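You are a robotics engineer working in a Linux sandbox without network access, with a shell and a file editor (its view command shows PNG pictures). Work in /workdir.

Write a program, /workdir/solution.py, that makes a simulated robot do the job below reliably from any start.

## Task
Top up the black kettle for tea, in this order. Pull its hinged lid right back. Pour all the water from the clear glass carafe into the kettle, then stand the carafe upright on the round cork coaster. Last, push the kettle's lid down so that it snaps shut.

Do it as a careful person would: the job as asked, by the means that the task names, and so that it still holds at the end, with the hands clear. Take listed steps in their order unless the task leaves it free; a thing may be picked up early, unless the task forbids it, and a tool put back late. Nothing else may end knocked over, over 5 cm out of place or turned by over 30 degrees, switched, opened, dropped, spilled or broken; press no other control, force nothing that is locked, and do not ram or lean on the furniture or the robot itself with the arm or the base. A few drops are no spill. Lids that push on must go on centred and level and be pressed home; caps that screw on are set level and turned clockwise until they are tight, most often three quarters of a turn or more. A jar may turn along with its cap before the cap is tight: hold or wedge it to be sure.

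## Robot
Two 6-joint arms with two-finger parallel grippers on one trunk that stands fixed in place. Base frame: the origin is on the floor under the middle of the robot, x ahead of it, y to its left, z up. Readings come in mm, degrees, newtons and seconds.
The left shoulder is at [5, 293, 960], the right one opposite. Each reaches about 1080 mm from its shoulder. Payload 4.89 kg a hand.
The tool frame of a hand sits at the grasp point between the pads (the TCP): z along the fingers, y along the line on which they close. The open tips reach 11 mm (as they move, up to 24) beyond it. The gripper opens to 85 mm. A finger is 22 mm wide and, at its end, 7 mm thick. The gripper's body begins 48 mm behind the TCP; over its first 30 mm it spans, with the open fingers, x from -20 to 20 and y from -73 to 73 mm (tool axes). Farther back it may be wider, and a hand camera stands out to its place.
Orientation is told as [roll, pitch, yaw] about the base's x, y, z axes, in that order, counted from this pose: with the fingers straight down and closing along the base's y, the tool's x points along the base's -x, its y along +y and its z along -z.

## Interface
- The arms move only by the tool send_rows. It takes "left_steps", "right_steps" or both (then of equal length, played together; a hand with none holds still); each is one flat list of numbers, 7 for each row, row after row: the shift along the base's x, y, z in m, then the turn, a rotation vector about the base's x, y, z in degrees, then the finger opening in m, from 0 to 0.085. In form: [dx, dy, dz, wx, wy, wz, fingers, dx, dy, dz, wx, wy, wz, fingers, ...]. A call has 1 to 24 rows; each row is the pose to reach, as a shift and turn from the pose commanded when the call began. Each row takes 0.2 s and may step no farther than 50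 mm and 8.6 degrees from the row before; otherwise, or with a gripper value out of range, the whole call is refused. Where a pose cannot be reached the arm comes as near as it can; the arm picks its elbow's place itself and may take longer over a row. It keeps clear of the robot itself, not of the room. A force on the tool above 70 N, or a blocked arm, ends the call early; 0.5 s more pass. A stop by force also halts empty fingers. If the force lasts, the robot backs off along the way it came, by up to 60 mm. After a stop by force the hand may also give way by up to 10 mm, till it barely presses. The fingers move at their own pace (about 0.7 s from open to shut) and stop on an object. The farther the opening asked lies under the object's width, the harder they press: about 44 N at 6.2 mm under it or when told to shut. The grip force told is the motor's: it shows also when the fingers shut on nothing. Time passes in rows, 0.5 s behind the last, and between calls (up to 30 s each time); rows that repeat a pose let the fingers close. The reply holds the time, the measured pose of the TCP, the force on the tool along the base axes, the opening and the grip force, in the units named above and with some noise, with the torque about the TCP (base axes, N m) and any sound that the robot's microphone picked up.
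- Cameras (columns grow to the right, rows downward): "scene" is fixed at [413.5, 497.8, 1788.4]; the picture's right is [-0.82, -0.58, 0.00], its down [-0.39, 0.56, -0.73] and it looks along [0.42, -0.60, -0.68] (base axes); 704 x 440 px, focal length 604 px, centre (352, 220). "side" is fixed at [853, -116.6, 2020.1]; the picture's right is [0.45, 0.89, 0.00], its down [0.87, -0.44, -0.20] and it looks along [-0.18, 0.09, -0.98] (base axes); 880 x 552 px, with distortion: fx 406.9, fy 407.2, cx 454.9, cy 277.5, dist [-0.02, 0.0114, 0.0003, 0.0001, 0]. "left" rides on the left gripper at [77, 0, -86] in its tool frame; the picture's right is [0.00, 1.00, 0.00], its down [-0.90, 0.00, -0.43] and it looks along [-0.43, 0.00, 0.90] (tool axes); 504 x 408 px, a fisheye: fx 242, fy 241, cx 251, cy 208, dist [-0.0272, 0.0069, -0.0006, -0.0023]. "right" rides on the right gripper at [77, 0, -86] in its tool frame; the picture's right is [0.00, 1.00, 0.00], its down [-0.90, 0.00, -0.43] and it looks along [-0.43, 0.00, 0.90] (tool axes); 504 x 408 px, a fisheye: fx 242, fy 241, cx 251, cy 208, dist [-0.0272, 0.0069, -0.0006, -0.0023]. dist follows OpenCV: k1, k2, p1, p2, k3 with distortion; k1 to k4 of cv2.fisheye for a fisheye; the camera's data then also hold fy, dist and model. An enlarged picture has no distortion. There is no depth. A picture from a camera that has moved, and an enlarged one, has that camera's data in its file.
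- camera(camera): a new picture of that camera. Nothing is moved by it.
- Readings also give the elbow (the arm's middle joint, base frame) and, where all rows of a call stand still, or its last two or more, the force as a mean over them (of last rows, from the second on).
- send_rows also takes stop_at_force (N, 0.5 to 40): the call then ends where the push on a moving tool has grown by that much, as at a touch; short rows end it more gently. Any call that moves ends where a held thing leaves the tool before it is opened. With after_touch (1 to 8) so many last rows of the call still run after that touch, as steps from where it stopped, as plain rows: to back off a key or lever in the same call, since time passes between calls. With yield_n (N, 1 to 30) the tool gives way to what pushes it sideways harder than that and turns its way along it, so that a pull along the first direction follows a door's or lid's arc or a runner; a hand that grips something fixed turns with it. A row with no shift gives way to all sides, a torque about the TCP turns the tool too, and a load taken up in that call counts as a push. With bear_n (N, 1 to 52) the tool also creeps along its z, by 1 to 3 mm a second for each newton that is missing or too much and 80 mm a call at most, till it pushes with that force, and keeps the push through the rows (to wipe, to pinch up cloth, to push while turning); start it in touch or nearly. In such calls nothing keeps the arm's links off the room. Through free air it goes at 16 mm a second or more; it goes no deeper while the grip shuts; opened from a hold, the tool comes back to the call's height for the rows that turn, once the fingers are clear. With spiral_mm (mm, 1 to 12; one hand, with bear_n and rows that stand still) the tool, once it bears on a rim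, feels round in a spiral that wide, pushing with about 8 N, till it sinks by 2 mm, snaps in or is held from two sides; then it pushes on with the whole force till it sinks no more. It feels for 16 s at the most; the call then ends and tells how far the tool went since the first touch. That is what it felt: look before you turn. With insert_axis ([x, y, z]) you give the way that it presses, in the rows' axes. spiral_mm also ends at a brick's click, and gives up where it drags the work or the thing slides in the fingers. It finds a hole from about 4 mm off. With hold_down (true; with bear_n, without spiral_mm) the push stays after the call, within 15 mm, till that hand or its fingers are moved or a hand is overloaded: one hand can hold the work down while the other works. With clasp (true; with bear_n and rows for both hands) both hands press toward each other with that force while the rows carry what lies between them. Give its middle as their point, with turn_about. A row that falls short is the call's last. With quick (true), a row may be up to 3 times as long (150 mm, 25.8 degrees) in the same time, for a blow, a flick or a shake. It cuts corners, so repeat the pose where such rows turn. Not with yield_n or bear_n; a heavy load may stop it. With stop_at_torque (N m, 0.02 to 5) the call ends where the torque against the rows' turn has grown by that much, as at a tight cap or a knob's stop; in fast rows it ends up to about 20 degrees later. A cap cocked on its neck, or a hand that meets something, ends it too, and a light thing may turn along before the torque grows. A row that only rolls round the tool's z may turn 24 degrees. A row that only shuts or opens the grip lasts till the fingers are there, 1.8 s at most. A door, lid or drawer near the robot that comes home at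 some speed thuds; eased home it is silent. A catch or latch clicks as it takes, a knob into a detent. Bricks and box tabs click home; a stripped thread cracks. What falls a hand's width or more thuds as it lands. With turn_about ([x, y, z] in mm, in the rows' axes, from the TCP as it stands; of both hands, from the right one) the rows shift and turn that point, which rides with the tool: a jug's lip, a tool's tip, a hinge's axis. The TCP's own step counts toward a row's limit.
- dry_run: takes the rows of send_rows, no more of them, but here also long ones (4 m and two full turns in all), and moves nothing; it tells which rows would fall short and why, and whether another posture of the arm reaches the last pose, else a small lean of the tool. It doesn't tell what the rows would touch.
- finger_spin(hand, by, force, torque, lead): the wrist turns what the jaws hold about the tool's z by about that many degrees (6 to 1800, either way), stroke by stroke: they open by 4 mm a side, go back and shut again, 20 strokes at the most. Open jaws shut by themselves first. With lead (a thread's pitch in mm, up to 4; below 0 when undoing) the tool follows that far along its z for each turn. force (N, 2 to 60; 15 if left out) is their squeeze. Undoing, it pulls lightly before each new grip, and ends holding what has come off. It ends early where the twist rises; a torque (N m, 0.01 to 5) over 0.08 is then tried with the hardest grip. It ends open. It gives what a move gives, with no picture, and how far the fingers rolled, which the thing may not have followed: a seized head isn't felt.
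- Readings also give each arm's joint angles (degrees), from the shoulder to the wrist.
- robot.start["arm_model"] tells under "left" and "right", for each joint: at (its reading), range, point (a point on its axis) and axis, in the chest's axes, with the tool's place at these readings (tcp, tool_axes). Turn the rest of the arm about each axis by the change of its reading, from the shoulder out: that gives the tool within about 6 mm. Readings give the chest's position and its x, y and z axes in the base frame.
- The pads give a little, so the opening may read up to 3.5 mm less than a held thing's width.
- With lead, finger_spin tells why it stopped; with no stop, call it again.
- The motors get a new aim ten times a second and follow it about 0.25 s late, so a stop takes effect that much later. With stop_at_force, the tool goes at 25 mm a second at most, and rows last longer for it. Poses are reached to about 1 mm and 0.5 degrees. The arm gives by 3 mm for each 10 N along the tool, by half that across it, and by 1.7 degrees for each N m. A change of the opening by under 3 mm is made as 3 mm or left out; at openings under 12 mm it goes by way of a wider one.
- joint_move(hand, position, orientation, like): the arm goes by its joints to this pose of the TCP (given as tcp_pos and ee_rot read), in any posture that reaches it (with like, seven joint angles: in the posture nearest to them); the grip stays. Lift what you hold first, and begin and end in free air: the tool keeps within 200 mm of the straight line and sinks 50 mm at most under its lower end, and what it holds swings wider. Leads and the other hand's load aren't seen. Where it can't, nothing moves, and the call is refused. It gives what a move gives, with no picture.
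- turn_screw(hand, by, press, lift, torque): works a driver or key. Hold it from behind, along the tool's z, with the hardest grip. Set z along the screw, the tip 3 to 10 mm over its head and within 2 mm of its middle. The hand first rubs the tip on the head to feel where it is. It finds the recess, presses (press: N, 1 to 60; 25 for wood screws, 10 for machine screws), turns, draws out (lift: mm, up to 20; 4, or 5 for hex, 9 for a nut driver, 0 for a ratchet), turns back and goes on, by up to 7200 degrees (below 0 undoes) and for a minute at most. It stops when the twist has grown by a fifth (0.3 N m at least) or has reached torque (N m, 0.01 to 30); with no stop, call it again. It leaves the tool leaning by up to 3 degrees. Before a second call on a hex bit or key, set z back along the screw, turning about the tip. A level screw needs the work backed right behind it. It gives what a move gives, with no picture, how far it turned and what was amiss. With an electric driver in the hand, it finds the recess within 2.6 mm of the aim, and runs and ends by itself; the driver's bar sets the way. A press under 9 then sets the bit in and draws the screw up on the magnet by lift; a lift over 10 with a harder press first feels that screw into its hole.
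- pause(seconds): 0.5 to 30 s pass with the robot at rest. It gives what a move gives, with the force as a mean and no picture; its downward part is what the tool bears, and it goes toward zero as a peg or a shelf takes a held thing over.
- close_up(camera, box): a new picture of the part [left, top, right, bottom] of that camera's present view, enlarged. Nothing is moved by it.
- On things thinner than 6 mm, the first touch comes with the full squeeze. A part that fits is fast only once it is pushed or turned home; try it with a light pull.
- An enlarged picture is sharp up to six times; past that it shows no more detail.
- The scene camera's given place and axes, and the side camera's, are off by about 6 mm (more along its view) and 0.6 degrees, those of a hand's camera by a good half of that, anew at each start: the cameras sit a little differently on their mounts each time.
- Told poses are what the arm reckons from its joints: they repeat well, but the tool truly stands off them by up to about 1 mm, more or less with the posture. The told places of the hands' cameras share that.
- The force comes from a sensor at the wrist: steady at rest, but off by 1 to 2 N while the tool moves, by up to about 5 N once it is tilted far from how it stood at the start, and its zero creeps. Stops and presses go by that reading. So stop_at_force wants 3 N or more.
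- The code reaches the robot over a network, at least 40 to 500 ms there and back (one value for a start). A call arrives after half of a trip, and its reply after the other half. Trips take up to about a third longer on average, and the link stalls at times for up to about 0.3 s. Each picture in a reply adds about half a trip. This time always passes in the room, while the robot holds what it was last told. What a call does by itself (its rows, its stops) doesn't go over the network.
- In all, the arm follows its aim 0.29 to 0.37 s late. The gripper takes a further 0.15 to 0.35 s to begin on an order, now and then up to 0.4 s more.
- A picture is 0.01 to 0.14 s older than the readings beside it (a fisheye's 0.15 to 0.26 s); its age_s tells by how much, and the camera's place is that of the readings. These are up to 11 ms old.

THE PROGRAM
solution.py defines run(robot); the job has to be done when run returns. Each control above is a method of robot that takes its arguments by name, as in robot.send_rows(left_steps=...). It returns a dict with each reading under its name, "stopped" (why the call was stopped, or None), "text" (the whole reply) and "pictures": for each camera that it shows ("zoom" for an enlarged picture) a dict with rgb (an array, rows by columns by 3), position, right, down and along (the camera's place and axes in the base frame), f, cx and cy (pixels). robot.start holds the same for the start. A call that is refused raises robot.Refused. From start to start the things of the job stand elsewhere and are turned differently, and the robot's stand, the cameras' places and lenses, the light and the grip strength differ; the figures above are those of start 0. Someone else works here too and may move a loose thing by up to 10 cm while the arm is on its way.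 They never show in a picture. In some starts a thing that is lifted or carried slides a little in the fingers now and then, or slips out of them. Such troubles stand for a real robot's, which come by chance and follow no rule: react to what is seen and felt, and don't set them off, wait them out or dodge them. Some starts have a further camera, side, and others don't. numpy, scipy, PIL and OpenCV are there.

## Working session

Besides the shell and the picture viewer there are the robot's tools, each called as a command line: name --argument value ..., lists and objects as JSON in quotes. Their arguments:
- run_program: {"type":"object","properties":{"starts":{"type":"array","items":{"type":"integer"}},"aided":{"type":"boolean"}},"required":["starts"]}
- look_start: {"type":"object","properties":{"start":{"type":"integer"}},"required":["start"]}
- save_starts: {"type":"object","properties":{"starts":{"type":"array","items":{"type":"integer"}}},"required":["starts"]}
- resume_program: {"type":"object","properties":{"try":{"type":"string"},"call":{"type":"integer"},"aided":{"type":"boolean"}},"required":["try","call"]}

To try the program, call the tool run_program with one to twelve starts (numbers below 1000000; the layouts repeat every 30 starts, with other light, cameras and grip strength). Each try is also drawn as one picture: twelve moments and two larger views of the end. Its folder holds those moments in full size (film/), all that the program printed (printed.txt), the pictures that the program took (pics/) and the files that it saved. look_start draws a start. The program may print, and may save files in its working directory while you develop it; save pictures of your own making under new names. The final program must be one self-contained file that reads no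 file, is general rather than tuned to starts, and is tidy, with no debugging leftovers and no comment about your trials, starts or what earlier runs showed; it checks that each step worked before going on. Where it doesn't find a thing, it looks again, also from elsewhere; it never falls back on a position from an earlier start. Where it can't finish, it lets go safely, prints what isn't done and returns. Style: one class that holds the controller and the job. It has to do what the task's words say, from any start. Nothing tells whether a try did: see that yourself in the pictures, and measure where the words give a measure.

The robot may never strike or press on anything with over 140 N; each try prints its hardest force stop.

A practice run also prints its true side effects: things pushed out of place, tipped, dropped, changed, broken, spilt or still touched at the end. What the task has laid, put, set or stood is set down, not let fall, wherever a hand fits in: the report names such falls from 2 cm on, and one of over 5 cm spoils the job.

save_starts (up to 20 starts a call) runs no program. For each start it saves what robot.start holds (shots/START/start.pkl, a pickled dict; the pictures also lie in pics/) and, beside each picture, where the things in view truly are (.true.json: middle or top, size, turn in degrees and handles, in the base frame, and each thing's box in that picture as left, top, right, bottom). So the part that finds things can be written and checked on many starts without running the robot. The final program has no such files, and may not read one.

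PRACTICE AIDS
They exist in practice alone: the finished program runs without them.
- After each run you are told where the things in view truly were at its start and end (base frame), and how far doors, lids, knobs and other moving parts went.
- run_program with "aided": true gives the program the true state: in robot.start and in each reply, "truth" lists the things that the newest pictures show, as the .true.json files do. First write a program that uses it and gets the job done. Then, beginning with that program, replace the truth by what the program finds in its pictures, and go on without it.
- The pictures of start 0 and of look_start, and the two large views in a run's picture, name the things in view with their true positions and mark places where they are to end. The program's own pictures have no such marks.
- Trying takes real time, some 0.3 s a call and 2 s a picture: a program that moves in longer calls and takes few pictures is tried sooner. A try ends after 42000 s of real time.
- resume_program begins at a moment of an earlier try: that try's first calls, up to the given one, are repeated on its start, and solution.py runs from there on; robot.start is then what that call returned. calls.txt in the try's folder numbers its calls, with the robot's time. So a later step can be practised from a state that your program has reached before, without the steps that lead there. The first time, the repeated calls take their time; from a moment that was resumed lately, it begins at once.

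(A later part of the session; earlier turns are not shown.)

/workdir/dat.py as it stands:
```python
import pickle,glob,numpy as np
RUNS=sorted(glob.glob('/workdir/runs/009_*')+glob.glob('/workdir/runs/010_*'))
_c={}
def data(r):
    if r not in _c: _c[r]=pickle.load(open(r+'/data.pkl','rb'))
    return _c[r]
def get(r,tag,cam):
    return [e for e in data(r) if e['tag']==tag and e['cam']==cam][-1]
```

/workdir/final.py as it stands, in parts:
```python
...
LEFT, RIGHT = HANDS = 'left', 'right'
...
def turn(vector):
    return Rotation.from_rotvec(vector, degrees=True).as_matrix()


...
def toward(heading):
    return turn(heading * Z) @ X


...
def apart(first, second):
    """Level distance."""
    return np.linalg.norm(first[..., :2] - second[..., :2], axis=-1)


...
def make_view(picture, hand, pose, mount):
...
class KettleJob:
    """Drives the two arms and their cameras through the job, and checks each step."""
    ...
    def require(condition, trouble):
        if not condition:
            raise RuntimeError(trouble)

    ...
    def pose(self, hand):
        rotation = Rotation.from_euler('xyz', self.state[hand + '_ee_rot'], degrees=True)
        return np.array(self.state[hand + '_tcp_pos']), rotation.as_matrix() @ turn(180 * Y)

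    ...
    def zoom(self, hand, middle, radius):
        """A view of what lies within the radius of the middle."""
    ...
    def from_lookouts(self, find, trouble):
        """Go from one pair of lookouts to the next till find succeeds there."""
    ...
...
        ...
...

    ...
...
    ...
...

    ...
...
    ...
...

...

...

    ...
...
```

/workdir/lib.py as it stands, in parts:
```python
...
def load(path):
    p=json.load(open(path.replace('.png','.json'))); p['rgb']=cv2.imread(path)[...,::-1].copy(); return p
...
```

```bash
        self.from_lookouts(lambda: all(self.see_pads(hand) for hand in HANDS), 'the fingers are not in view')
        self.from_lookouts(self.find_kettle, 'no kettle in view')
        self.from_lookouts(self.find_coaster, 'no coaster in view')
        self.from_lookouts(self.find_carafe, 'no carafe in view')

    def see_pads(self, hand):
        """Measure the camera's shift on its mount from the hand's own finger pads."""
        position, axes = self.pose(hand)
        view = dict(self.zoom(hand, position, 69), mount=np.zeros(6))
        pads, shifts = posed(pads_model(), position, axes), grid(*[spaced(15, 1)] * 3)
        guess = shifts[scan([view], [pads], shifts @ axes.T, 1).argmax()]
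        shift, match = fit([view], lambda v, seen: (dict(seen, mount=np.r_[v, 0, 0, 0]), pads),
                           guess, [3, 3, 3], (2, 1.5, 1.2, 1, 1, 1))
        self.mount[hand] = np.r_[shift, 0, 0, 0]
        return match > 0.55

    def find_kettle(self):
        """Find the kettle, and with it the worktop's height and the cameras' turns on their mounts."""
        places, scores = search(self.overview(), KETTLE_BULK, self.WORK_MIDDLE, (*self.WORK_REACH, 150), 10, 2)
        if scores[0] < 0.4:
            return False
        views = [self.zoom(hand, places[0] + 115 * Z, 190) for hand in HANDS]
        headings, offsets = spaced(45, 15), grid(*[spaced(12, 4)] * 3)
        scores = scan(views, [kettle_model(places[0], heading, 0, DARK) for heading in headings], offsets, 3)
        heading, offset = np.unravel_index(scores.argmax(), scores.shape)
        self.kettle, self.heading = places[0] + offsets[offset], headings[heading]
        views += self.circle_kettle()
        lid = self.guess_lid(views, self.kettle)

        def mount(values, hand):
            return np.r_[self.mount[hand][:3], values[5:8] if hand == LEFT else values[8:]]

        values, match = fit(views, lambda v, seen: (dict(seen, mount=mount(v, seen['hand'])),
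                                                    kettle_model(v[:3], v[3], v[4], DARK)),
                            np.r_[self.kettle, self.heading, lid, np.zeros(6)],
                            [20, 20, 20, 10, 3] + [0.4] * 6, COARSE_TO_FINE)
        if match < 0.55:
            return False
        self.kettle, self.heading, self.lid = values[:3], values[3], values[4]
        self.mount = {hand: mount(values, hand) for hand in HANDS}
        return True

    def view_kettle(self, heading):
        knob = self.kettle + KNOB[2] * Z
        self.look(LEFT, knob - 295 * toward(self.heading + heading) + 60 * Z, knob - 40 * Z)
        return self.zoom(LEFT, knob - 50 * Z, 185)

    def circle_kettle(self):
        """Views of the kettle from three sides; the left hand ends facing the knob."""
        return [self.view_kettle(heading) for heading in (-55, -10, -35)]

    def guess_lid(self, views, position):
        angles = np.linspace(0, LID_OPEN, 13)
        models = [kettle_model(position, self.heading, angle) for angle in angles]
        return angles[scan(views, models, grid(spaced(4, 2), spaced(4, 2), 0), 2).max(1).argmax()]

    def fit_kettle(self, views, position, lid, spread):
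        """The kettle's place, heading and lid angle near a guess, and how well they match."""
        values, match = fit(views, lambda v, seen: (seen, kettle_model(np.r_[v[:2], position[2]], v[2], v[3])),
                            np.r_[position[:2], self.heading, lid], spread, COARSE_TO_FINE[1:])
        return (np.r_[values[:2], position[2]], values[2], values[3]), match

    def see_kettle(self, views, tolerance=0):
        """Look for the kettle round its last place, and take a change beyond the tolerance over."""
        bulk = posed(KETTLE_BULK, 0 * Z, turn(self.heading * Z))
        place = search(views, bulk, self.kettle, (self.MOVE_REACH, self.MOVE_REACH, 0), 4, 2)[0][0]
        (place, heading, lid), match = self.fit_kettle(views, place, self.guess_lid(views, place), [10, 10, 5, 5])
        if match < 0.55:
            return False
        if apart(place, self.kettle) > tolerance:
            self.kettle, self.heading = place, heading
        self.lid = lid
        return True

    def measure_kettle(self):
        if not self.see_kettle(self.circle_kettle()):
            self.from_lookouts(self.find_kettle, 'the kettle is no longer in view')

    def see_knob(self):
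        """Refine the kettle's place and the lid's angle from just before the knob."""
        view = self.zoom(LEFT, self.on_lid(KNOB, self.lid)[0], 85)
        found, match = self.fit_kettle([view], self.kettle, self.lid, [3, 3, 2, 3])
        self.require(match > 0.4 and apart(found[0], self.kettle) < 8, 'the lid is not where it was')
        self.kettle, self.heading, self.lid = found

    def find_coaster(self):
        for place in self.places_on_worktop([tinted(view) for view in self.overview()], COASTER):
            if self.see_coaster([self.zoom(hand, place, 120) for hand in HANDS], place, 30):
                return True
        return False

    def see_coaster(self, views, near, reach):
        views = [tinted(view) for view in views]
        places, scores = search(views, COASTER, near, (reach, reach, 0), 2, 1.2)
        if scores[0] < 0.6:
            return False
        self.coaster = self.settle(views, COASTER, places[0], (2, 1.5, 1, 1))
        return True

    def find_carafe(self):
        for place in self.places_on_worktop(self.overview(), CARAFE):
            if self.see_carafe(HANDS, place, 30):
                return True
        return False

    def see_carafe(self, hands, near, reach):
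        views = [self.zoom(hand, near + 125 * Z, 180) for hand in hands]
        places, scores = search(views, CARAFE, near, (reach, reach, 0), 2, 1.2)
        best = np.argmax(apart(places, self.kettle) > 140)
        if scores[best] < 0.36:
            return False
        self.carafe = self.settle(views, CARAFE, places[best], (3, 2.5, 2, 2))
        return True

    @staticmethod
    def settle(views, model, place, blurs):
        """Refine the place of a round thing that stands at a known height."""
        shift = fit(views, lambda v, seen: (seen, posed(model, place + np.r_[v, 0])), [0, 0], [5, 5], blurs)[0]
        return place + np.r_[shift, 0]

    def see_held_carafe(self, view):
        """Measure how the carafe sits in the right hand, where it may slide and lean."""
        position, axes = self.pose(RIGHT)

        def model(values):
            upright = axes @ turn(values[3] * Y) @ aim(0).T
            return posed(CARAFE, position + axes @ values[:3] - NECK * upright[:, 2], upright)

        leans, slides = spaced(8, 1), grid(spaced(8, 1) + 2, 0, spaced(30, 1) - 5)
        scores = scan([view], [model(np.r_[0, 0, 0, lean]) for lean in leans], slides @ axes.T, 1.2)
        if scores.max() < 0.33:
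            return False
        lean, slide = np.unravel_index(scores.argmax(), scores.shape)
        self.in_hand = fit([view], lambda v, seen: (seen, model(v)), np.r_[slides[slide], leans[lean]],
                           [3, 0.5, 5, 2], (3, 2.5, 2, 2))[0]
        return True

    def watch(self, eyes, middle, radius, see, trouble):
        """Look at the held carafe and its goal with the left camera, from one eye after another."""
        seen = False
        for eye in eyes:
            self.look(LEFT, eye, middle)
            view = self.zoom(LEFT, middle, radius)
            seen = see(view) or seen
            if self.see_held_carafe(view) and seen:
                break
        self.require(seen, trouble)
        self.require(self.holds_carafe(), 'the carafe has left the hand')

    # ---- the lid

    def on_kettle(self, position, axes):
        return swung((self.kettle + position, axes), self.kettle, self.heading * Z)

    def on_lid(self, position, angle):
        """The pose of a point of the lid at that angle, with the axes of the hand on the knob."""
        return self.on_kettle(*swung((position, self.KNOB_AXES), HINGE, angle * X))

    def knob_grip(self):
        return self.on_lid(KNOB - self.KNOB_AXES @ [4.5, 0, 12], self.lid)

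    def take_knob(self):
        """Grip the knob; gives the function that swings the lid through a list of angles."""
        self.move(LEFT, behind(self.knob_grip(), 65, 15 * np.cos(np.radians(self.lid))), opening=50)
        self.see_knob()
        self.move(LEFT, self.knob_grip(), step=15)
        self.require(19 < self.grip(LEFT, 10) < 28, 'the fingers missed the knob')
        start, (hinge, axes), lid = self.pose(LEFT), self.on_kettle(HINGE, np.eye(3)), self.lid

        def swing(angles):
            self.move(LEFT, *[swung(start, hinge, (angle - lid) * axes[:, 0]) for angle in angles])
            self.require(self.width(LEFT) > 15, 'the knob slipped from the fingers')

        return swing

    def plan_hold(self):
        """The grip on the handle that keeps the right arm clear of the carafe, kettle and left arm."""
        left_arm, choices = arm_balls(LEFT, self.knob_grip(), 50), []
        self.require(left_arm is not None, 'the knob is out of reach')
        for heading, pitch, flip in grid(range(0, 91, 15), range(20, 81, 10), (1, -1)):
            along = aim(heading, pitch)[:, 2]
            if abs(along @ Y) > 0.6:
                continue
            across = flip * np.cross(along, Y) / np.linalg.norm(np.cross(along, Y))
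            grip = behind(self.on_kettle(HANDLE_TOP, np.c_[np.cross(across, along), across, along]), 6)
            way = [blend(self.pose(RIGHT), behind(grip, 115, 40), share) for share in (0.25, 0.5, 0.75, 1)]
            arms = [arm_balls(RIGHT, pose, 45) for pose in way + [behind(grip, 55), grip]]
            if all(arm is not None for arm in arms):
                balls = np.vstack(arms)
                room = min(room_to_round(balls, self.carafe, CARAFE_PROFILE), room_between(balls, left_arm),
                           room_to_round(balls, self.kettle, KETTLE_PROFILE) + 10, 40)
                if room > 0:
                    choices.append((room + min(pitch, 60) / 10 + 1.5 * flip, grip))
        self.require(choices, 'there is no room to hold the handle')
        return max(choices, key=lambda choice: choice[0])[1]

    def hold_kettle(self):
        """Press the kettle down by its handle, so that the pull on the catch cannot lift it."""
        self.withdraw(RIGHT)
        if not self.see_carafe([RIGHT], self.carafe, 8):
            self.from_lookouts(self.find_carafe, 'no carafe in view')
            self.measure_kettle()
        grip, before = self.plan_hold(), self.kettle
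        self.move(RIGHT, behind(grip, 115, 40), opening=45)
        self.move(RIGHT, behind(grip, 55))
        seen = self.see_kettle([self.zoom(LEFT, self.kettle + 180 * Z, 175)], 8)
        self.require(seen and self.kettle is before, 'the kettle is not where it was')
        self.move(RIGHT, grip, step=15)
        self.require(19 < self.grip(RIGHT, 0) < 30, 'the fingers missed the handle')
        rest = self.upward_force(RIGHT)
        self.rise(RIGHT, -21, step=1, touch=36)
        self.push = max(self.upward_force(RIGHT) - rest, 0)
        self.require(self.push > 10, 'the handle gave way')

    def open_lid(self):
        self.measure_kettle()
        if self.lid > LID_OPEN - 6:
            return
        caught = self.lid < 8
        if caught:
            self.hold_kettle()
        swing = self.take_knob()
        if caught:
            swing(self.lid + np.arange(1, 11.1, 0.5))
            self.withdraw(RIGHT)
        swing([*np.arange(self.lid + (14 if caught else 2), LID_OPEN - 2, 5), LID_OPEN - 1, LID_OPEN + 0.5])
        self.release(LEFT)
        self.measure_kettle()
        self.require(self.lid > LID_OPEN - 6, f'the lid stands at {self.lid:.0f} degrees')

    def shut_lid(self):
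        self.measure_kettle()
        if self.lid > 8:
            swing = self.take_knob()
            swing([*np.arange(self.lid - 2, 9, -4), 7, 5, 3.5, 2.5])
            self.release(LEFT)
            self.lid = 2.5
        clear = behind(self.knob_grip(), 60, 15)
        self.move(LEFT, clear, opening=50)
        self.see_knob()
        on_top = self.on_lid(KNOB + 5 * Z + 2 * toward(-30) - self.KNOB_AXES @ [11, 0, 24], 0)
        self.move(LEFT, behind(on_top, 20, 25), opening=0)
        self.move(LEFT, behind(on_top, 0, 10))
        for depth, force in ((21, 22), (8, 10), (8, 10)):
            self.rise(LEFT, -depth, step=0.9, touch=force)
            clicked = 'click' in self.state['text']
            if clicked:
                break
        self.move(LEFT, behind(on_top, 0, 25), exact=False)
        self.move(LEFT, clear, opening=50)
        self.lid = 1.4
        self.see_knob()
        self.require(self.lid < (4 if clicked else 1.4), 'the lid has not snapped shut')
        self.withdraw(LEFT)

    # ---- the carafe

    def holds_carafe(self):
        return self.in_hand is not None and self.width(RIGHT) > 45

    def neck_pose(self):
        position, axes = self.pose(RIGHT)
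        return position + axes @ self.in_hand[:3], axes @ turn(self.in_hand[3] * Y)

    def tilt(self):
        return np.degrees(np.arccos(np.clip(-self.neck_pose()[1][2, 0], -1, 1)))

    def move_neck(self, *poses, **options):
        """Like move, for the poses of the held carafe's neck."""
        tools = [(position, axes @ turn(-self.in_hand[3] * Y)) for position, axes in poses]
        touched = self.move(RIGHT, *[(p - a @ self.in_hand[:3], a) for p, a in tools], **options)
        self.require(self.holds_carafe(), 'the carafe has left the hand')
        return touched

    @staticmethod
    def side_axes(place, swing):
        """Level tool axes toward a place, swung to the left of the line from the right shoulder."""
        return aim(heading_of(place - SHOULDER[RIGHT]) + swing)

    def face_carafe(self, foot, axes):
        self.look(RIGHT, foot - 300 * axes[:, 2] + 385 * Z, foot + 135 * Z)

    def take_carafe(self):
        for _ in range(self.ATTEMPTS):
            before = self.carafe
            self.look(LEFT, self.kettle + [-400, 20, 455], before + 125 * Z)
            self.face_carafe(before, self.side_axes(before, 3))
            if not self.see_carafe(HANDS, before, self.MOVE_REACH):
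                self.from_lookouts(self.find_carafe, 'no carafe in view')
            elif apart(before, self.carafe) < 12:
                break
        else:
            raise RuntimeError('the carafe does not keep its place')
        foot = self.carafe
        grip = behind((foot + NECK * Z, self.side_axes(foot, 3)), 3)
        for back in (135, 62):
            self.move(RIGHT, behind(grip, back), step=30)
            self.require(self.see_carafe([LEFT], foot, 30) and apart(foot, self.carafe) < 9,
                         'the carafe is not where it was')
        self.carafe = foot
        self.move(RIGHT, grip, step=20)
        rest = self.upward_force(RIGHT)
        self.require(48 < self.grip(RIGHT, 0) < 63, 'the fingers missed the neck')
        self.in_hand = np.array([0, 0, 3, 0.])
        self.rise(RIGHT, self.CARRY_HEIGHT, step=10)
        self.require(rest - self.upward_force(RIGHT) > 2 and self.holds_carafe(), 'the carafe did not come up')

    def carry(self, neck, axes):
        """Carry the upright carafe round the front of the kettle, clear of its handle and switch."""
        start = self.neck_pose()
        first, last = (np.array([(heading_of(p - self.kettle) - self.heading) % 360, apart(p, self.kettle),
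                                 p[2] - self.kettle[2], heading_of(a[:, 2])]) for p, a in (start, (neck, axes)))
        poses = []
        for time in np.linspace(0, 1, int(apart(start[0], neck) / 22) + 3)[1:-1]:
            bearing, radius, height, heading = first + (last - first) * time * (1 + time * (3 - 2 * time)) / 2
            radius = max(radius, np.interp(bearing, (170, 240), (160, 205)))
            poses.append((self.kettle + radius * toward(bearing + self.heading) + height * Z, aim(heading)))
        self.move_neck(*poses, (neck, axes))

    def pour_pose(self, tilt):
        """The neck's pose at that tilt: the carafe rolls about the fingers, its lip over the mouth."""
        distance, height = (np.interp(tilt, self.LIP_PATH[0], row) for row in self.LIP_PATH[1:])
        lip = distance * toward(165) + (RIM + height) * Z
        upright = lip - 36 * toward(-48) - 54 * Z, aim(42)
        return self.on_kettle(*swung(upright, lip, tilt * toward(42)))

    def tip(self, tilt, pace):
        """Roll the carafe to the tilt, by about pace degrees a row."""
        start = self.tilt()
        self.move_neck(*map(self.pour_pose, np.linspace(start, tilt, int(abs(tilt - start) / pace + 2.5))[1:]))

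    def watch_kettle(self):
        eyes = [self.kettle + 380 * toward(bearing) + 485 * Z for bearing in (125, 145, 110)]
        self.watch(eyes, self.kettle + 185 * Z - 70 * X, 230, lambda view: self.see_kettle([view], 8),
                   'the kettle is not in view')
        self.require(self.lid > LID_OPEN - 10, 'the lid is no longer open')

    def pour(self):
        self.take_carafe()
        self.look(LEFT, self.kettle + 380 * toward(125) + 485 * Z, self.kettle + 185 * Z - 70 * X)
        self.carry(*self.pour_pose(0))
        full = self.upward_force(RIGHT)
        for tilt in (0, 56):
            self.tip(tilt, 4)
            self.watch_kettle()
            self.move_neck(self.pour_pose(tilt), step=8)
        self.tip(72, 4)
        self.tip(120, 1)
        forces = [self.upward_force(RIGHT, 1.5)]
        while len(forces) < 2 or (forces[-1] - forces[-2] > 0.1 and len(forces) < 8):
            forces.append(self.upward_force(RIGHT, 1.5))
        self.tip(0, 5)
        self.poured += self.upward_force(RIGHT) - full
        self.require(self.poured > 1, 'the carafe has not become lighter')

    def set_down(self, foot, axes):
        """Lower the carafe till its foot bears at that place, and let go of it."""
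        self.move_neck((foot + (NECK + 12) * Z, axes), step=15)
        for _ in range(3):
            touched = self.move_neck((foot + (NECK - 11) * Z, axes), step=1, touch=4)
            if touched and self.neck_pose()[0][2] < foot[2] + NECK + 6:
                self.carafe, self.in_hand = foot, None
                self.release(RIGHT)
                return
        self.rise(RIGHT, self.CARRY_HEIGHT, step=15, exact=False)
        raise RuntimeError('the carafe found no rest at the right height')

    def watch_coaster(self):
        """Look at the coaster under the held carafe; tells whether it has kept its place."""
        before = self.coaster
        eye = np.array([min(before[0] - 130, self.kettle[0] - 330), before[1] + 330, before[2] + 380])
        self.watch([eye, eye + [-70, 0, -60], eye + [0, 40, 90]], before + 125 * Z, 215,
                   lambda view: self.see_coaster([view], before, self.MOVE_REACH), 'the coaster is not in view')
        return apart(before, self.coaster) < 12

    def stand_carafe(self):
        if not self.holds_carafe():
            self.from_lookouts(self.find_coaster, 'no coaster in view')
            self.take_carafe()
        for _ in range(self.ATTEMPTS):
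            axes = self.side_axes(self.coaster, 15)
            self.carry(self.coaster + (NECK + self.CARRY_HEIGHT) * Z, axes)
            if self.watch_coaster():
                self.move_neck((self.coaster + (NECK + COASTER_TOP + 15) * Z, axes), step=15)
                if self.watch_coaster():
                    break
                self.rise(RIGHT, self.CARRY_HEIGHT - COASTER_TOP - 15, step=15)
        else:
            raise RuntimeError('the coaster does not keep its place')
        self.set_down(self.coaster + COASTER_TOP * Z, axes)
        self.face_carafe(self.carafe, axes)
        views = [self.zoom(hand, self.coaster, 150) for hand in HANDS]
        self.require(self.see_coaster(views, self.coaster, 30) and self.see_carafe(HANDS, self.carafe, 30)
                     and apart(self.carafe, self.coaster) < 14, 'the carafe is not seen on the coaster')
        self.withdraw(RIGHT)


def run(robot):
    KettleJob(robot).run()
EOF
python3 -c "import final; print('ok')"; wc -l final.py
```

```text
ok
908 final.py
```

```bash
cd /workdir && python3 - <<'EOF'
s=open('final.py').read()
s=s.replace("""        self.move_neck(*map(self.pour_pose, np.linspace(start, tilt, int(abs(tilt - start) / pace + 2.5))[1:]))
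""","""        rows = max(round(abs(tilt - start) / pace), 1)
        self.move_neck(*map(self.pour_pose, np.linspace(start, tilt, rows + 1)[1:]))
""")
s=s.replace("""            self.from_lookouts(self.find_coaster, 'no coaster in view')
            self.take_carafe()
""","""            self.from_lookouts(self.find_coaster, 'no coaster in view')
            self.from_lookouts(self.find_carafe, 'no carafe in view')
            if apart(self.carafe, self.coaster) < 14:
                return
            self.take_carafe()
""")
open('final.py','w').write(s)
EOF
cat > off.py <<'EOF'
import final as F, numpy as np, pickle, sys, time
from dat import *
from multiprocessing import Pool
np.set_printoptions(precision=1,suppress=True,linewidth=220)
MM=pickle.load(open('mounts.pkl','rb'));SH=pickle.load(open('shift.pkl','rb'))
LAST={}
_fit,_scan=F.fit,F.scan
def fit(*a): r=_fit(*a);LAST['match']=r[1];return r
def scan(*a): r=_scan(*a);LAST.setdefault('score',r.max());return r
F.fit,F.scan=fit,scan
def job(r,tag):
    j=F.KettleJob.__new__(F.KettleJob);j.mount=dict(MM[r][1]);e=get(r,tag,'left');t=e['truth']
    j.pose=lambda h:e['tool'][h]
    j.zoom=lambda h,*a:F.make_view(get(r,tag,h)['pic'],h,get(r,tag,h)['tool'][h],j.mount[h])
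    yaw=t['kettle']['yaw']+90;p=np.array(t['kettle lid']['pivot'])+F.turn(F.Z*yaw)@[0,62,0]
    j.kettle=np.array([p[0],p[1],MM[r][0]]);j.heading=yaw;j.lid=t['kettle lid']['now'];LAST.clear()
    return j,t
def one(r):
    out=[r[-8:]];rng=np.random.default_rng(1)
    s='pads '
    for h in F.HANDS:
        j,t=job(r,'fingers');j.pose=lambda h:get(r,'fingers',h)['tool'][h];t0=time.time();ok=j.see_pads(h);s+=f' {ok} {(j.mount[h]-SH[r,h])[:3]} {LAST["match"]:.2f} {time.time()-t0:.1f}s'
    out.append(s);s='kettle'
    for tag in ('prehold','open','prekettle','prepour','pour72','openA'):
        j,t=job(r,tag);k,l=j.kettle,j.lid;j.kettle=k+F.toward(rng.uniform(0,360))*rng.uniform(0,100);t0=time.time();ok=j.see_kettle([j.zoom('left')])
        s+=f' | {tag} {(j.kettle-k)[:2]} {j.lid-l:.1f} {LAST["match"]:.2f}'
    out.append(s+f' {time.time()-t0:.1f}s');s='knob'
    for tag in ('kettleC','openC','ajar','shut'):
        s+=f' | {tag}'
        for d in (2,15,40):
            j,t=job(r,tag);k,l=j.kettle,j.lid;j.kettle=k+F.toward(rng.uniform(0,360))*d
            if tag=='shut': j.lid=1.4
            try: j.see_knob();s+=f' {(j.kettle-k)[:2]} {j.lid-l:.1f} {LAST["match"]:.2f};'
            except RuntimeError: s+=f' no {LAST["match"]:.2f};'
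    out.append(s);s='held'
    for tag in ('held0','prepour','pour72','hover','hover2'):
        j,t=job(r,tag);ok=j.see_held_carafe(j.zoom('left'));o,R=j.pose('right')
        if ok: p,A=j.neck_pose();s+=f' | {tag} {R.T@(p+71*A[:,0]-t["carafe"]["centre"])} {j.tilt()-t["carafe"]["tilt"]:.1f}'
        s+=f' {LAST["score"]:.2f}'
    out.append(s);print('\n   '.join(out),flush=True)
if __name__=='__main__':
    with Pool(2) as p: p.map(one,RUNS)
EOF
export OMP_NUM_THREADS=1 OPENBLAS_NUM_THREADS=1; time python3 off.py
```

```text
_start11
   pads  True [-0.  0. -0.] 0.85 2.8s True [-0. -0. -0.] 0.80 2.2s
   kettle | prehold [ 1.3 -1.2] -0.1 0.80 | open [ 2.4 -2.7] -1.2 0.84 | prekettle [ 2.1 -1.3] -0.6 0.91 | prepour [ 1.2 -2.9] -0.7 0.90 | pour72 [ 0.8 -2.8] -0.8 0.60 | openA [3.4 0.4] -0.5 0.83 0.7s
   knob | kettleC [-0.5  0.1] -0.5 0.67; no 0.23; no 0.21; | openC [-0.6 -0.8] -0.2 0.79; no 0.19; no 0.12; | ajar [-0.3 -0.4] 0.3 0.54; no 0.20; no 0.18; | shut [-1.   0.2] -0.0 0.57; [-9.3  0.4] 0.6 0.44; no 0.14;
   held | held0 [-1.8 -0.7 -0.9] 0.6 0.45 | prepour [-1.8  0.   0.1] 0.2 0.51 | pour72 [-4.6  0.3 -0.2] 0.5 0.41 | hover [-2.3 -0.2 -2.4] 0.1 0.49 | hover2 [-1.6 -0.2 -0.7] -0.5 0.47
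_start35
   pads  True [ 0. -0. -0.] 0.85 2.4s True [-0. -0. -0.] 0.82 1.7s
   kettle | prehold [ 0.9 -0.6] -0.1 0.83 | open [ 3.1 -1.8] -0.9 0.86 | prekettle [ 1.1 -0.3] -0.5 0.91 | prepour [ 1.7 -0.7] -0.4 0.87 | pour72 [ 1.9 -2.2] -1.4 0.64 | openA [2.1 0.2] -0.7 0.84 1.2s
   knob | kettleC [ 0.6 -0.2] 0.0 0.60; no 0.26; no 0.18; | openC [ 1.7 -0.3] -0.6 0.80; no 0.16; no 0.11; | ajar [-0.3  0.2] -0.1 0.54; no 0.18; no 0.19; | shut [-0.4  0.4] -0.0 0.56; no 0.33; no 0.19;
   held | held0 [ 0.3 -1.1  1.6] 0.5 0.48 | prepour [-1.1  0.1  0.1] 0.2 0.54 | pour72 [-3.1  0.4  1.4] -0.2 0.46 | hover [ 0.2  0.3 -1.7] 0.4 0.50 | hover2 [-0.3 -0.7 -0.6] 0.4 0.48
9_start8
   pads  True [ 0.  0. -0.] 0.83 2.0s True [-0.  0.  0.] 0.77 3.3s
   kettle | prehold [0.8 0.2] 0.4 0.78 | open [ 2.9 -1.1] -0.5 0.85 | prekettle [-1.   2.7] -1.1 0.90 | prepour [ 1.  -0.6] -0.2 0.88 | pour72 [ 1.  -0.9] -0.6 0.62 | openA [1.6 0.9] -0.3 0.82 0.8s
   knob | kettleC [ 0.6 -0.2] 0.3 0.52; no 0.23; no 0.13; | openC [ 1.3 -0.7] -0.1 0.81; no 0.17; no 0.11; | ajar [ 0.9 -0.4] 0.6 0.50; no 0.19; no 0.17; | shut [ 0.5 -0. ] 0.3 0.55; [-8.8  0.8] 0.6 0.40; no 0.21;
   held | held0 [1.8 0.  0.4] 0.7 0.48 | prepour [1.  0.2 1.3] 0.3 0.57 | pour72 [-1.3 -0.2  0.4] 0.3 0.47 | hover [-0.4 -0.1 -2.5] 0.5 0.53 | hover2 [ 1.1  0.2 -0.7] 0.2 0.49
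_start30
   pads  True [-0.  0. -0.] 0.84 2.8s True [-0.  0. -0.] 0.81 3.2s
   kettle | prehold [0.8 0.4] 0.2 0.83 | open [0.6 0.5] -0.8 0.86 | prekettle [-0.5  0.6] -0.6 0.90 | prepour [-0.3  0.3] -0.4 0.90 | pour72 [-0.  -0.9] -1.2 0.64 | openA [0.7 1.4] -0.6 0.86 1.5s
   knob | kettleC [-0.8 -0.2] 0.0 0.62; no 0.24; no 0.23; | openC [-0.2  1.2] -0.5 0.75; no 0.17; no 0.16; | ajar [0.8 0.3] -0.2 0.55; no 0.19; no 0.22; | shut [0.2 0.3] -0.3 0.54; [-10.9   0.4] 1.7 0.43; no 0.16;
   held | held0 [ 1.2 -0.1  0.6] 0.7 0.44 | prepour [ 0.7 -0.2 -0.6] 0.3 0.55 | pour72 [-1.2 -0.4  0.5] -0.2 0.40 | hover [ 1.1  0.1 -0.7] 0.1 0.49 | hover2 [ 0.3  0.2 -0.8] -0.2 0.49
0_start2
   pads  True [ 0. -0.  0.] 0.86 2.8s True [-0.  0. -0.] 0.82 1.9s
   kettle | prehold [ 0.8 -0. ] -0.3 0.80 | open [ 1.2 -0.1] -0.6 0.85 | prekettle [-0.6  1.7] -0.9 0.90 | prepour [ 0.2 -0. ] -0.6 0.88 | pour72 [-0.2 -0.2] -1.2 0.60 | openA [1.2 0.3] -0.6 0.84 0.8s
   knob | kettleC [-0.3  0.2] -0.5 0.68; no 0.25; no 0.20; | openC [-1.8  0.1] -0.2 0.83; no 0.19; no 0.14; | ajar [-0.1 -0.1] 0.0 0.58; no 0.16; no 0.18; | shut [-0.5 -0.2] -0.0 0.57; [-8.4  0.1] 0.6 0.43; no 0.12;
   held | held0 [-0.3  0.7  0.7] 0.4 0.46 | prepour [-1.1  1.1  1.2] 0.7 0.55 | pour72 [-2.7  3.3  1.3] 1.7 0.46 | hover [-0.4  0.9  0.9] 0.7 0.48 | hover2 [-1.4  0.5  0.5] 0.6 0.47
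0_start1
   pads  True [ 0. -0. -0.] 0.87 3.9s True [ 0. -0.  0.] 0.84 2.1s
   kettle | prehold [ 0.6 -0.1] 0.3 0.85 | open [1.4 0.6] -0.7 0.88 | prekettle [-1.   3.2] -0.6 0.91 | prepour [0.4 0.8] -0.3 0.90 | pour72 [ 2.2 -1.7] -1.3 0.64 | openA [1.4 0.6] -0.5 0.88 1.2s
   knob | kettleC [0.6 0.2] -0.1 0.62; no 0.22; no 0.26; | openC [-0.4  0.2] -0.2 0.80; no 0.18; no 0.15; | ajar [ 1.1 -0.1] 0.3 0.58; no 0.19; no 0.21; | shut [0.7 0. ] 0.2 0.59; [-11.    0.3] 1.0 0.44; no 0.22;
   held | held0 [-0.3  0.3 -0.3] 0.3 0.45 | prepour [0.4 0.8 0.9] 0.2 0.53 | pour72 [-2.3  0.1  1.2] 0.3 0.42 | hover [-0.7  0.7 -1.1] -0.6 0.45 | hover2 [0.3 0.6 0.9] -0.1 0.47
_start10
   pads  True [-0. -0.  0.] 0.88 2.8s True [ 0. -0.  0.] 0.85 2.0s
   kettle | prehold [0.3 0.3] 0.3 0.84 | open [0.6 0.4] -0.7 0.89 | prekettle [-1.3  3.1] -0.9 0.91 | prepour [-0.   0.2] -0.3 0.90 | pour72 [ 0.4 -1.2] -1.1 0.66 | openA [0.6 1.5] -0.8 0.87 1.2s
   knob | kettleC [0.3 1. ] 0.1 0.60; no 0.25; no 0.20; | openC [ 0.8 -0.5] -0.6 0.80; no 0.20; no 0.17; | ajar [-0.8  1.7] -0.2 0.58; no 0.18; no 0.24; | shut [-0.9  1.1] -0.2 0.57; [-11.4   1.3] 1.1 0.46; no 0.15;
   held | held0 [2.8 0.4 1.6] -0.6 0.45 | prepour [ 1.1 -0.1 -0.9] 0.3 0.55 | pour72 [-1.5  0.8  0.5] 0.4 0.41 | hover [ 1.4 -0.4 -1.1] 0.3 0.52 | hover2 [ 1.4 -0.1 -0. ] 0.5 0.50
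0_start4
   pads  True [-0.  0. -0.] 0.88 4.8s True [ 0. -0.  0.] 0.80 3.3s
   kettle | prehold [ 0.9 -0.5] 0.5 0.80 | open [ 0.5 -1.1] -0.8 0.85 | prekettle [-0.9  1.7] -0.8 0.91 | prepour [ 0.1 -1.6] -0.3 0.89 | pour72 [ 0.  -1.6] -0.5 0.58 | openA [ 0.7 -0.6] -1.2 0.84 0.7s
   knob | kettleC [-2.1  0.7] 0.1 0.52; no 0.24; no 0.16; | openC [-1.  -0.5] -0.4 0.84; no 0.18; no 0.14; | ajar [-0.2 -0.1] -0.2 0.60; no 0.19; no 0.14; | shut [-0.3 -0.2] -0.3 0.61; [-8.   0.5] 0.2 0.45; no 0.14;
   held | held0 [-1.9 -0.1  0.1] 0.8 0.46 | prepour [-0.   0.5  0.3] 0.7 0.54 | pour72 [-4.9  0.6  0.3] 0.7 0.47 | hover [-1.4 -0.5 -1.3] -0.3 0.44 | hover2 [-0.8 -0.2 -1.9] 0.6 0.43
0_start7
   pads  True [-0. -0.  0.] 0.89 2.1s True [ 0. -0.  0.] 0.83 1.8s
   kettle | prehold [1.7 0.7] 0.1 0.83 | open [ 4.4 -2. ] -0.2 0.86 | prekettle [1.4 4.2] -0.5 0.91 | prepour [ 2.5 -0. ] -0.1 0.88 | pour72 [ 2.9 -0.7] -0.7 0.59 | openA [2.  1.8] -0.6 0.86 0.9s
   knob | kettleC [0.7 1.8] -0.1 0.61; no 0.25; no 0.21; | openC [ 1.  -0.4] -0.0 0.82; no 0.15; no 0.10; | ajar [0.4 1.4] 0.1 0.59; no 0.15; no 0.11; | shut [0.4 1.1] 0.3 0.56; [-9.   1.6] 1.0 0.45; no 0.25;
   held | held0 [-2.7  0.4 -0. ] 0.4 0.50 | prepour [-2.   1.   2.8] 0.9 0.52 | pour72 [-4.1  0.8  1.4] 0.3 0.46 | hover [-0.8  0.6  0.1] 0.6 0.49 | hover2 [-2.2  0.4  0.6] -0.2 0.51
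0_start5
   pads  True [ 0.  0. -0.] 0.87 3.9s True [-0. -0. -0.] 0.82 2.2s
   kettle | prehold [-0.1 -0.3] 0.4 0.82 | open [ 0.1 -1.5] -0.9 0.88 | prekettle [-0.6 -0.6] -0.5 0.91 | prepour [-0.5 -0. ] -0.5 0.88 | pour72 [-0.2 -1.7] -1.5 0.67 | openA [0.2 0.5] -0.7 0.86 0.8s
   knob | kettleC [ 0.5 -0.3] 0.9 0.56; no 0.26; no 0.18; | openC [-0.3 -0.5] -0.5 0.81; no 0.18; no 0.11; | ajar [-0.9  0.3] -0.4 0.58; no 0.16; no 0.16; | shut [-0.2 -0.2] 0.4 0.49; [-9.8 -0.2] 0.9 0.43; no 0.18;
   held | held0 [ 1.2 -0.  -0.9] 0.1 0.44 | prepour [-0.   0.9  0.1] 0.6 0.56 | pour72 [-1.9  0.2  0.8] 0.4 0.42 | hover [ 0.6 -0.1 -1.5] 0.1 0.48 | hover2 [ 0.7  0.9 -0.2] -0.5 0.46
0_start9
   pads  True [-0. -0. -0.] 0.87 3.4s True [-0.  0. -0.] 0.83 2.2s
   kettle | prehold [ 3.3 -1.5] 0.1 0.80 | open [ 3.6 -2.9] -0.9 0.85 | prekettle [0.1 0.8] -0.8 0.87 | prepour [ 1.4 -2.6] -0.7 0.78 | pour72 [ 1.1 -3.2] -1.2 0.59 | openA [1.8 0.9] -1.1 0.84 0.9s
   knob | kettleC [0.1 0.5] 0.1 0.58; no 0.23; no 0.13; | openC [ 0.3 -0.5] -0.3 0.72; no 0.14; no 0.17; | ajar [1.5 0.2] 0.1 0.56; no 0.21; no 0.16; | shut [1.3 0.3] 0.2 0.53; no 0.38; no 0.12;
   held | held0 [-1.3 -0.7  2.2] 0.6 0.48 | prepour [-0.8  0.6  1.4] 0.1 0.56 | pour72 [-4.1  0.2  0.9] 0.3 0.46 | hover [-1.8  0.9 -0.8] 0.1 0.55 | hover2 [-0.7  0.1  0.2] -0.1 0.56
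0_start6
   pads  True [ 0.  0. -0.] 0.87 3.0s True [0. 0. 0.] 0.84 2.0s
   kettle | prehold [-0.5 -0. ] 0.2 0.85 | open [ 1.3 -0.1] -0.4 0.88 | prekettle [-0.2  1.8] -0.5 0.91 | prepour [0.3 1.4] -0.2 0.90 | pour72 [ 1.4 -0.9] -1.3 0.62 | openA [0.6 0.6] -0.5 0.87 1.1s
   knob | kettleC [-0.2  0.6] -0.2 0.71; no 0.19; no 0.17; | openC [0.7 0.7] -0.2 0.79; no 0.22; no 0.15; | ajar [-1.4  0.7] -0.6 0.64; no 0.22; no 0.15; | shut [-1.   0.8] -0.3 0.62; [-7.6  1. ] 0.3 0.50; no 0.10;
   held | held0 [ 0.8 -1.2  0.1] 0.2 0.45 | prepour [ 1.3 -0.8  0.6] -0.2 0.58 | pour72 [-2.9 -1.5  0.8] 0.0 0.47 | hover [-0.4 -0.5 -0.8] 0.1 0.49 | hover2 [-0.6 -0.6 -0.4] 0.0 0.49
real	2m8.077s
user	2m47.113s
sys	0m23.388s
```

```bash
cd /workdir && python3 - <<'EOF'
s=open('final.py').read()
s=s.replace("""[10, 10, 5, 5])
        if match < 0.55:""","""[10, 10, 5, 5])
        if match < 0.45:""")
s=s.replace("self.require(match > 0.4 and apart","self.require(match > 0.36 and apart")
open('final.py','w').write(s)
EOF
cat > devtail.py <<'EOF'


# ======== development logging (not part of the final program)
import time as _time, builtins as _b
np.set_printoptions(precision=1, suppress=True, linewidth=220)
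_LOG = open('log.txt', 'w'); _T = {}; _N = []; _J = [None]
def _log(*a): _b.print(*a, file=_LOG, flush=True)
def print(*a): _b.print(*a); _log('PRINT', *a)
_fit, _scan = fit, scan
def fit(*a):
    r = _fit(*a); _N.append(f'm{r[1]:.2f}'); return r
def scan(*a):
    r = _scan(*a); _N.append(f's{r.max():.2f}'); return r
def _upd(st):
    for t in st.get('truth', []):
        o = _T.get(t['name'])
        held = _J[0] is not None and _J[0].opening[RIGHT] == 0
        if o and t['name'] in ('carafe', 'coaster', 'kettle') and not (held and t['name'] == 'carafe') and np.linalg.norm(np.subtract(o['centre'], t['centre'])) > 6:
            print('MOVED', t['name'], o['centre'], t['centre'], t['tilt'])
        _T[t['name']] = t
class _Robot:
    def __init__(s, r): s.r = r; s.start = r.start; s.Refused = r.Refused; _upd(r.start)
    def close_up(s, **k):
        st = s.r.close_up(**k); _upd(st); return st
    def pause(s, **k):
        st = s.r.pause(**k); _upd(st); _log('    pause', st['t'], st['left_mean force'], st['right_mean force']); return st
    def send_rows(s, **k):
        st = s.r.send_rows(**k); _upd(st); h = 'left' if 'left_steps' in k else 'right'
        _log('   ', st['t'], h[0], len(k[h + '_steps']) // 7, st[h + '_tcp_pos'], 'F', st[h + '_contact_force'], 'w', st[h + '_gripper_width'], 'lid', _T.get('kettle lid', {}).get('now'), (st['stopped'] or '')[:90], st.get('heard', ''))
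        return st
def _errors(j):
    out = []
    if 'kettle lid' in _T and 'kettle' in _T and j.kettle is not None:
        yaw = _T['kettle']['yaw'] + 90; p = np.array(_T['kettle lid']['pivot']) + turn(Z * yaw) @ [0, 62, -215]
        out += [f'K{j.kettle - p} yaw{j.heading - yaw:.1f} lid{(j.lid or 0) - _T["kettle lid"]["now"]:.1f}']
    if 'coaster' in _T and j.coaster is not None: out += [f'O{(j.coaster - _T["coaster"]["centre"])[:2]}']
    if 'carafe' in _T and j.in_hand is not None:
        p, a = j.neck_pose(); out += [f'H{j.in_hand} {p + 71 * a[:, 0] - _T["carafe"]["centre"]}']
    elif 'carafe' in _T and j.carafe is not None: out += [f'C{(j.carafe - _T["carafe"]["centre"])[:2]}']
    if not _T: out += [f'K{j.kettle} {j.heading and round(j.heading, 1)} lid {j.lid and round(j.lid, 1)} C{j.carafe} O{j.coaster} H{j.in_hand}']
    return ' '.join(out)
def _wrap(name):
    f = getattr(KettleJob, name)
    def g(s, *a, **k):
        t = _time.process_time(); r = 'raised'
        try:
            r = f(s, *a, **k); return r
        finally:
            _log(name, r if isinstance(r, (bool, np.bool_, str)) else '', ' '.join(_N), _errors(s), f'{_time.process_time() - t:.1f}s'); _N.clear()
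    setattr(KettleJob, name, g)
for _n in 'see_pads find_kettle see_kettle see_knob see_coaster see_carafe see_held_carafe hold_kettle open_lid take_carafe pour set_down stand_carafe shut_lid'.split(): _wrap(_n)
def run(robot):
    _J[0] = KettleJob(_Robot(robot)); _J[0].run(); _log('poured', _J[0].poured)
EOF
cat final.py devtail.py > solution.py
```

```text
(no output)
```

run_program --starts '[12,14]' --aided true

```text
start 12: the program ran to its end; ended at 303 s after 136 calls; force stops 0; side effects: none; picture: runs/011_start12/film.png
truly, at the start (base frame, mm): kettle lid middle [901.0, 135.0, 1060.0], turned to -0.0 degrees (shut 0.0, open 82.0); carafe middle [926.0, -110.0, 970.0], turned -96.0 degrees; kettle middle [900.0, 107.0, 959.0], turned -90.0 degrees; coaster middle [623.0, -198.0, 848.0], turned 130.0 degrees
truly, at the end (base frame, mm): kettle lid middle [899.0, 133.0, 1060.0], turned to -0.0 degrees (shut 0.0, open 82.0); carafe middle [625.0, -200.0, 976.0], turned -86.0 degrees; kettle middle [899.0, 105.0, 959.0], turned -90.0 degrees; coaster middle [623.0, -198.0, 848.0], turned 130.0 degrees
truly, parts that move: kettle lid turns from 0 (shut) to 82 (open) degrees: -0 at the start, -0 to 82 on the way, -0 at the end; kettle switch turns from 0 (shut) to 14 (open) degrees: 0 at the start, 0 to 0 on the way, 0 at the end; kitchen scale tare button slides from 0 (shut) to 2 (open) mm: -0 at the start, -0 to -0 on the way, -0 at the end; top sink counter drawer slides from 0 (shut) to 485 (open) mm: 0 at the start, 0 to 0 on the way, 0 at the end
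Done: the water is in the kettle, the carafe is on the coaster and the lid is shut.

start 14: the program ran to its end; ended at 230 s after 136 calls; force stops 0; side effects: none; picture: runs/011_start14/film.png
truly, at the start (base frame, mm): kettle lid middle [951.0, 135.0, 1060.0], turned to -0.0 degrees (shut 0.0, open 82.0); carafe middle [723.0, -172.0, 970.0], turned 164.0 degrees; kettle middle [950.0, 107.0, 959.0], turned -90.0 degrees; coaster middle [955.0, -234.0, 848.0], turned -167.0 degrees
truly, at the end (base frame, mm): kettle lid middle [950.0, 134.0, 1060.0], turned to -0.0 degrees (shut 0.0, open 82.0); carafe middle [954.0, -236.0, 976.0], turned 173.0 degrees; kettle middle [950.0, 106.0, 959.0], turned -90.0 degrees; coaster middle [955.0, -234.0, 848.0], turned -167.0 degrees
truly, parts that move: kettle lid turns from 0 (shut) to 82 (open) degrees: -0 at the start, -0 to 82 on the way, -0 at the end; kettle switch turns from 0 (shut) to 14 (open) degrees: 0 at the start, 0 to 0 on the way, 0 at the end; kitchen scale tare button slides from 0 (shut) to 2 (open) mm: -0 at the start, -0 to -0 on the way, -0 at the end; top sink counter drawer slides from 0 (shut) to 485 (open) mm: 0 at the start, 0 to 0 on the way, 0 at the end; tap spout turns from 0 (shut) to 60 (open) degrees: 0 at the start, 0 to 0 on the way, 0 at the end
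Done: the water is in the kettle, the carafe is on the coaster and the lid is shut.
```

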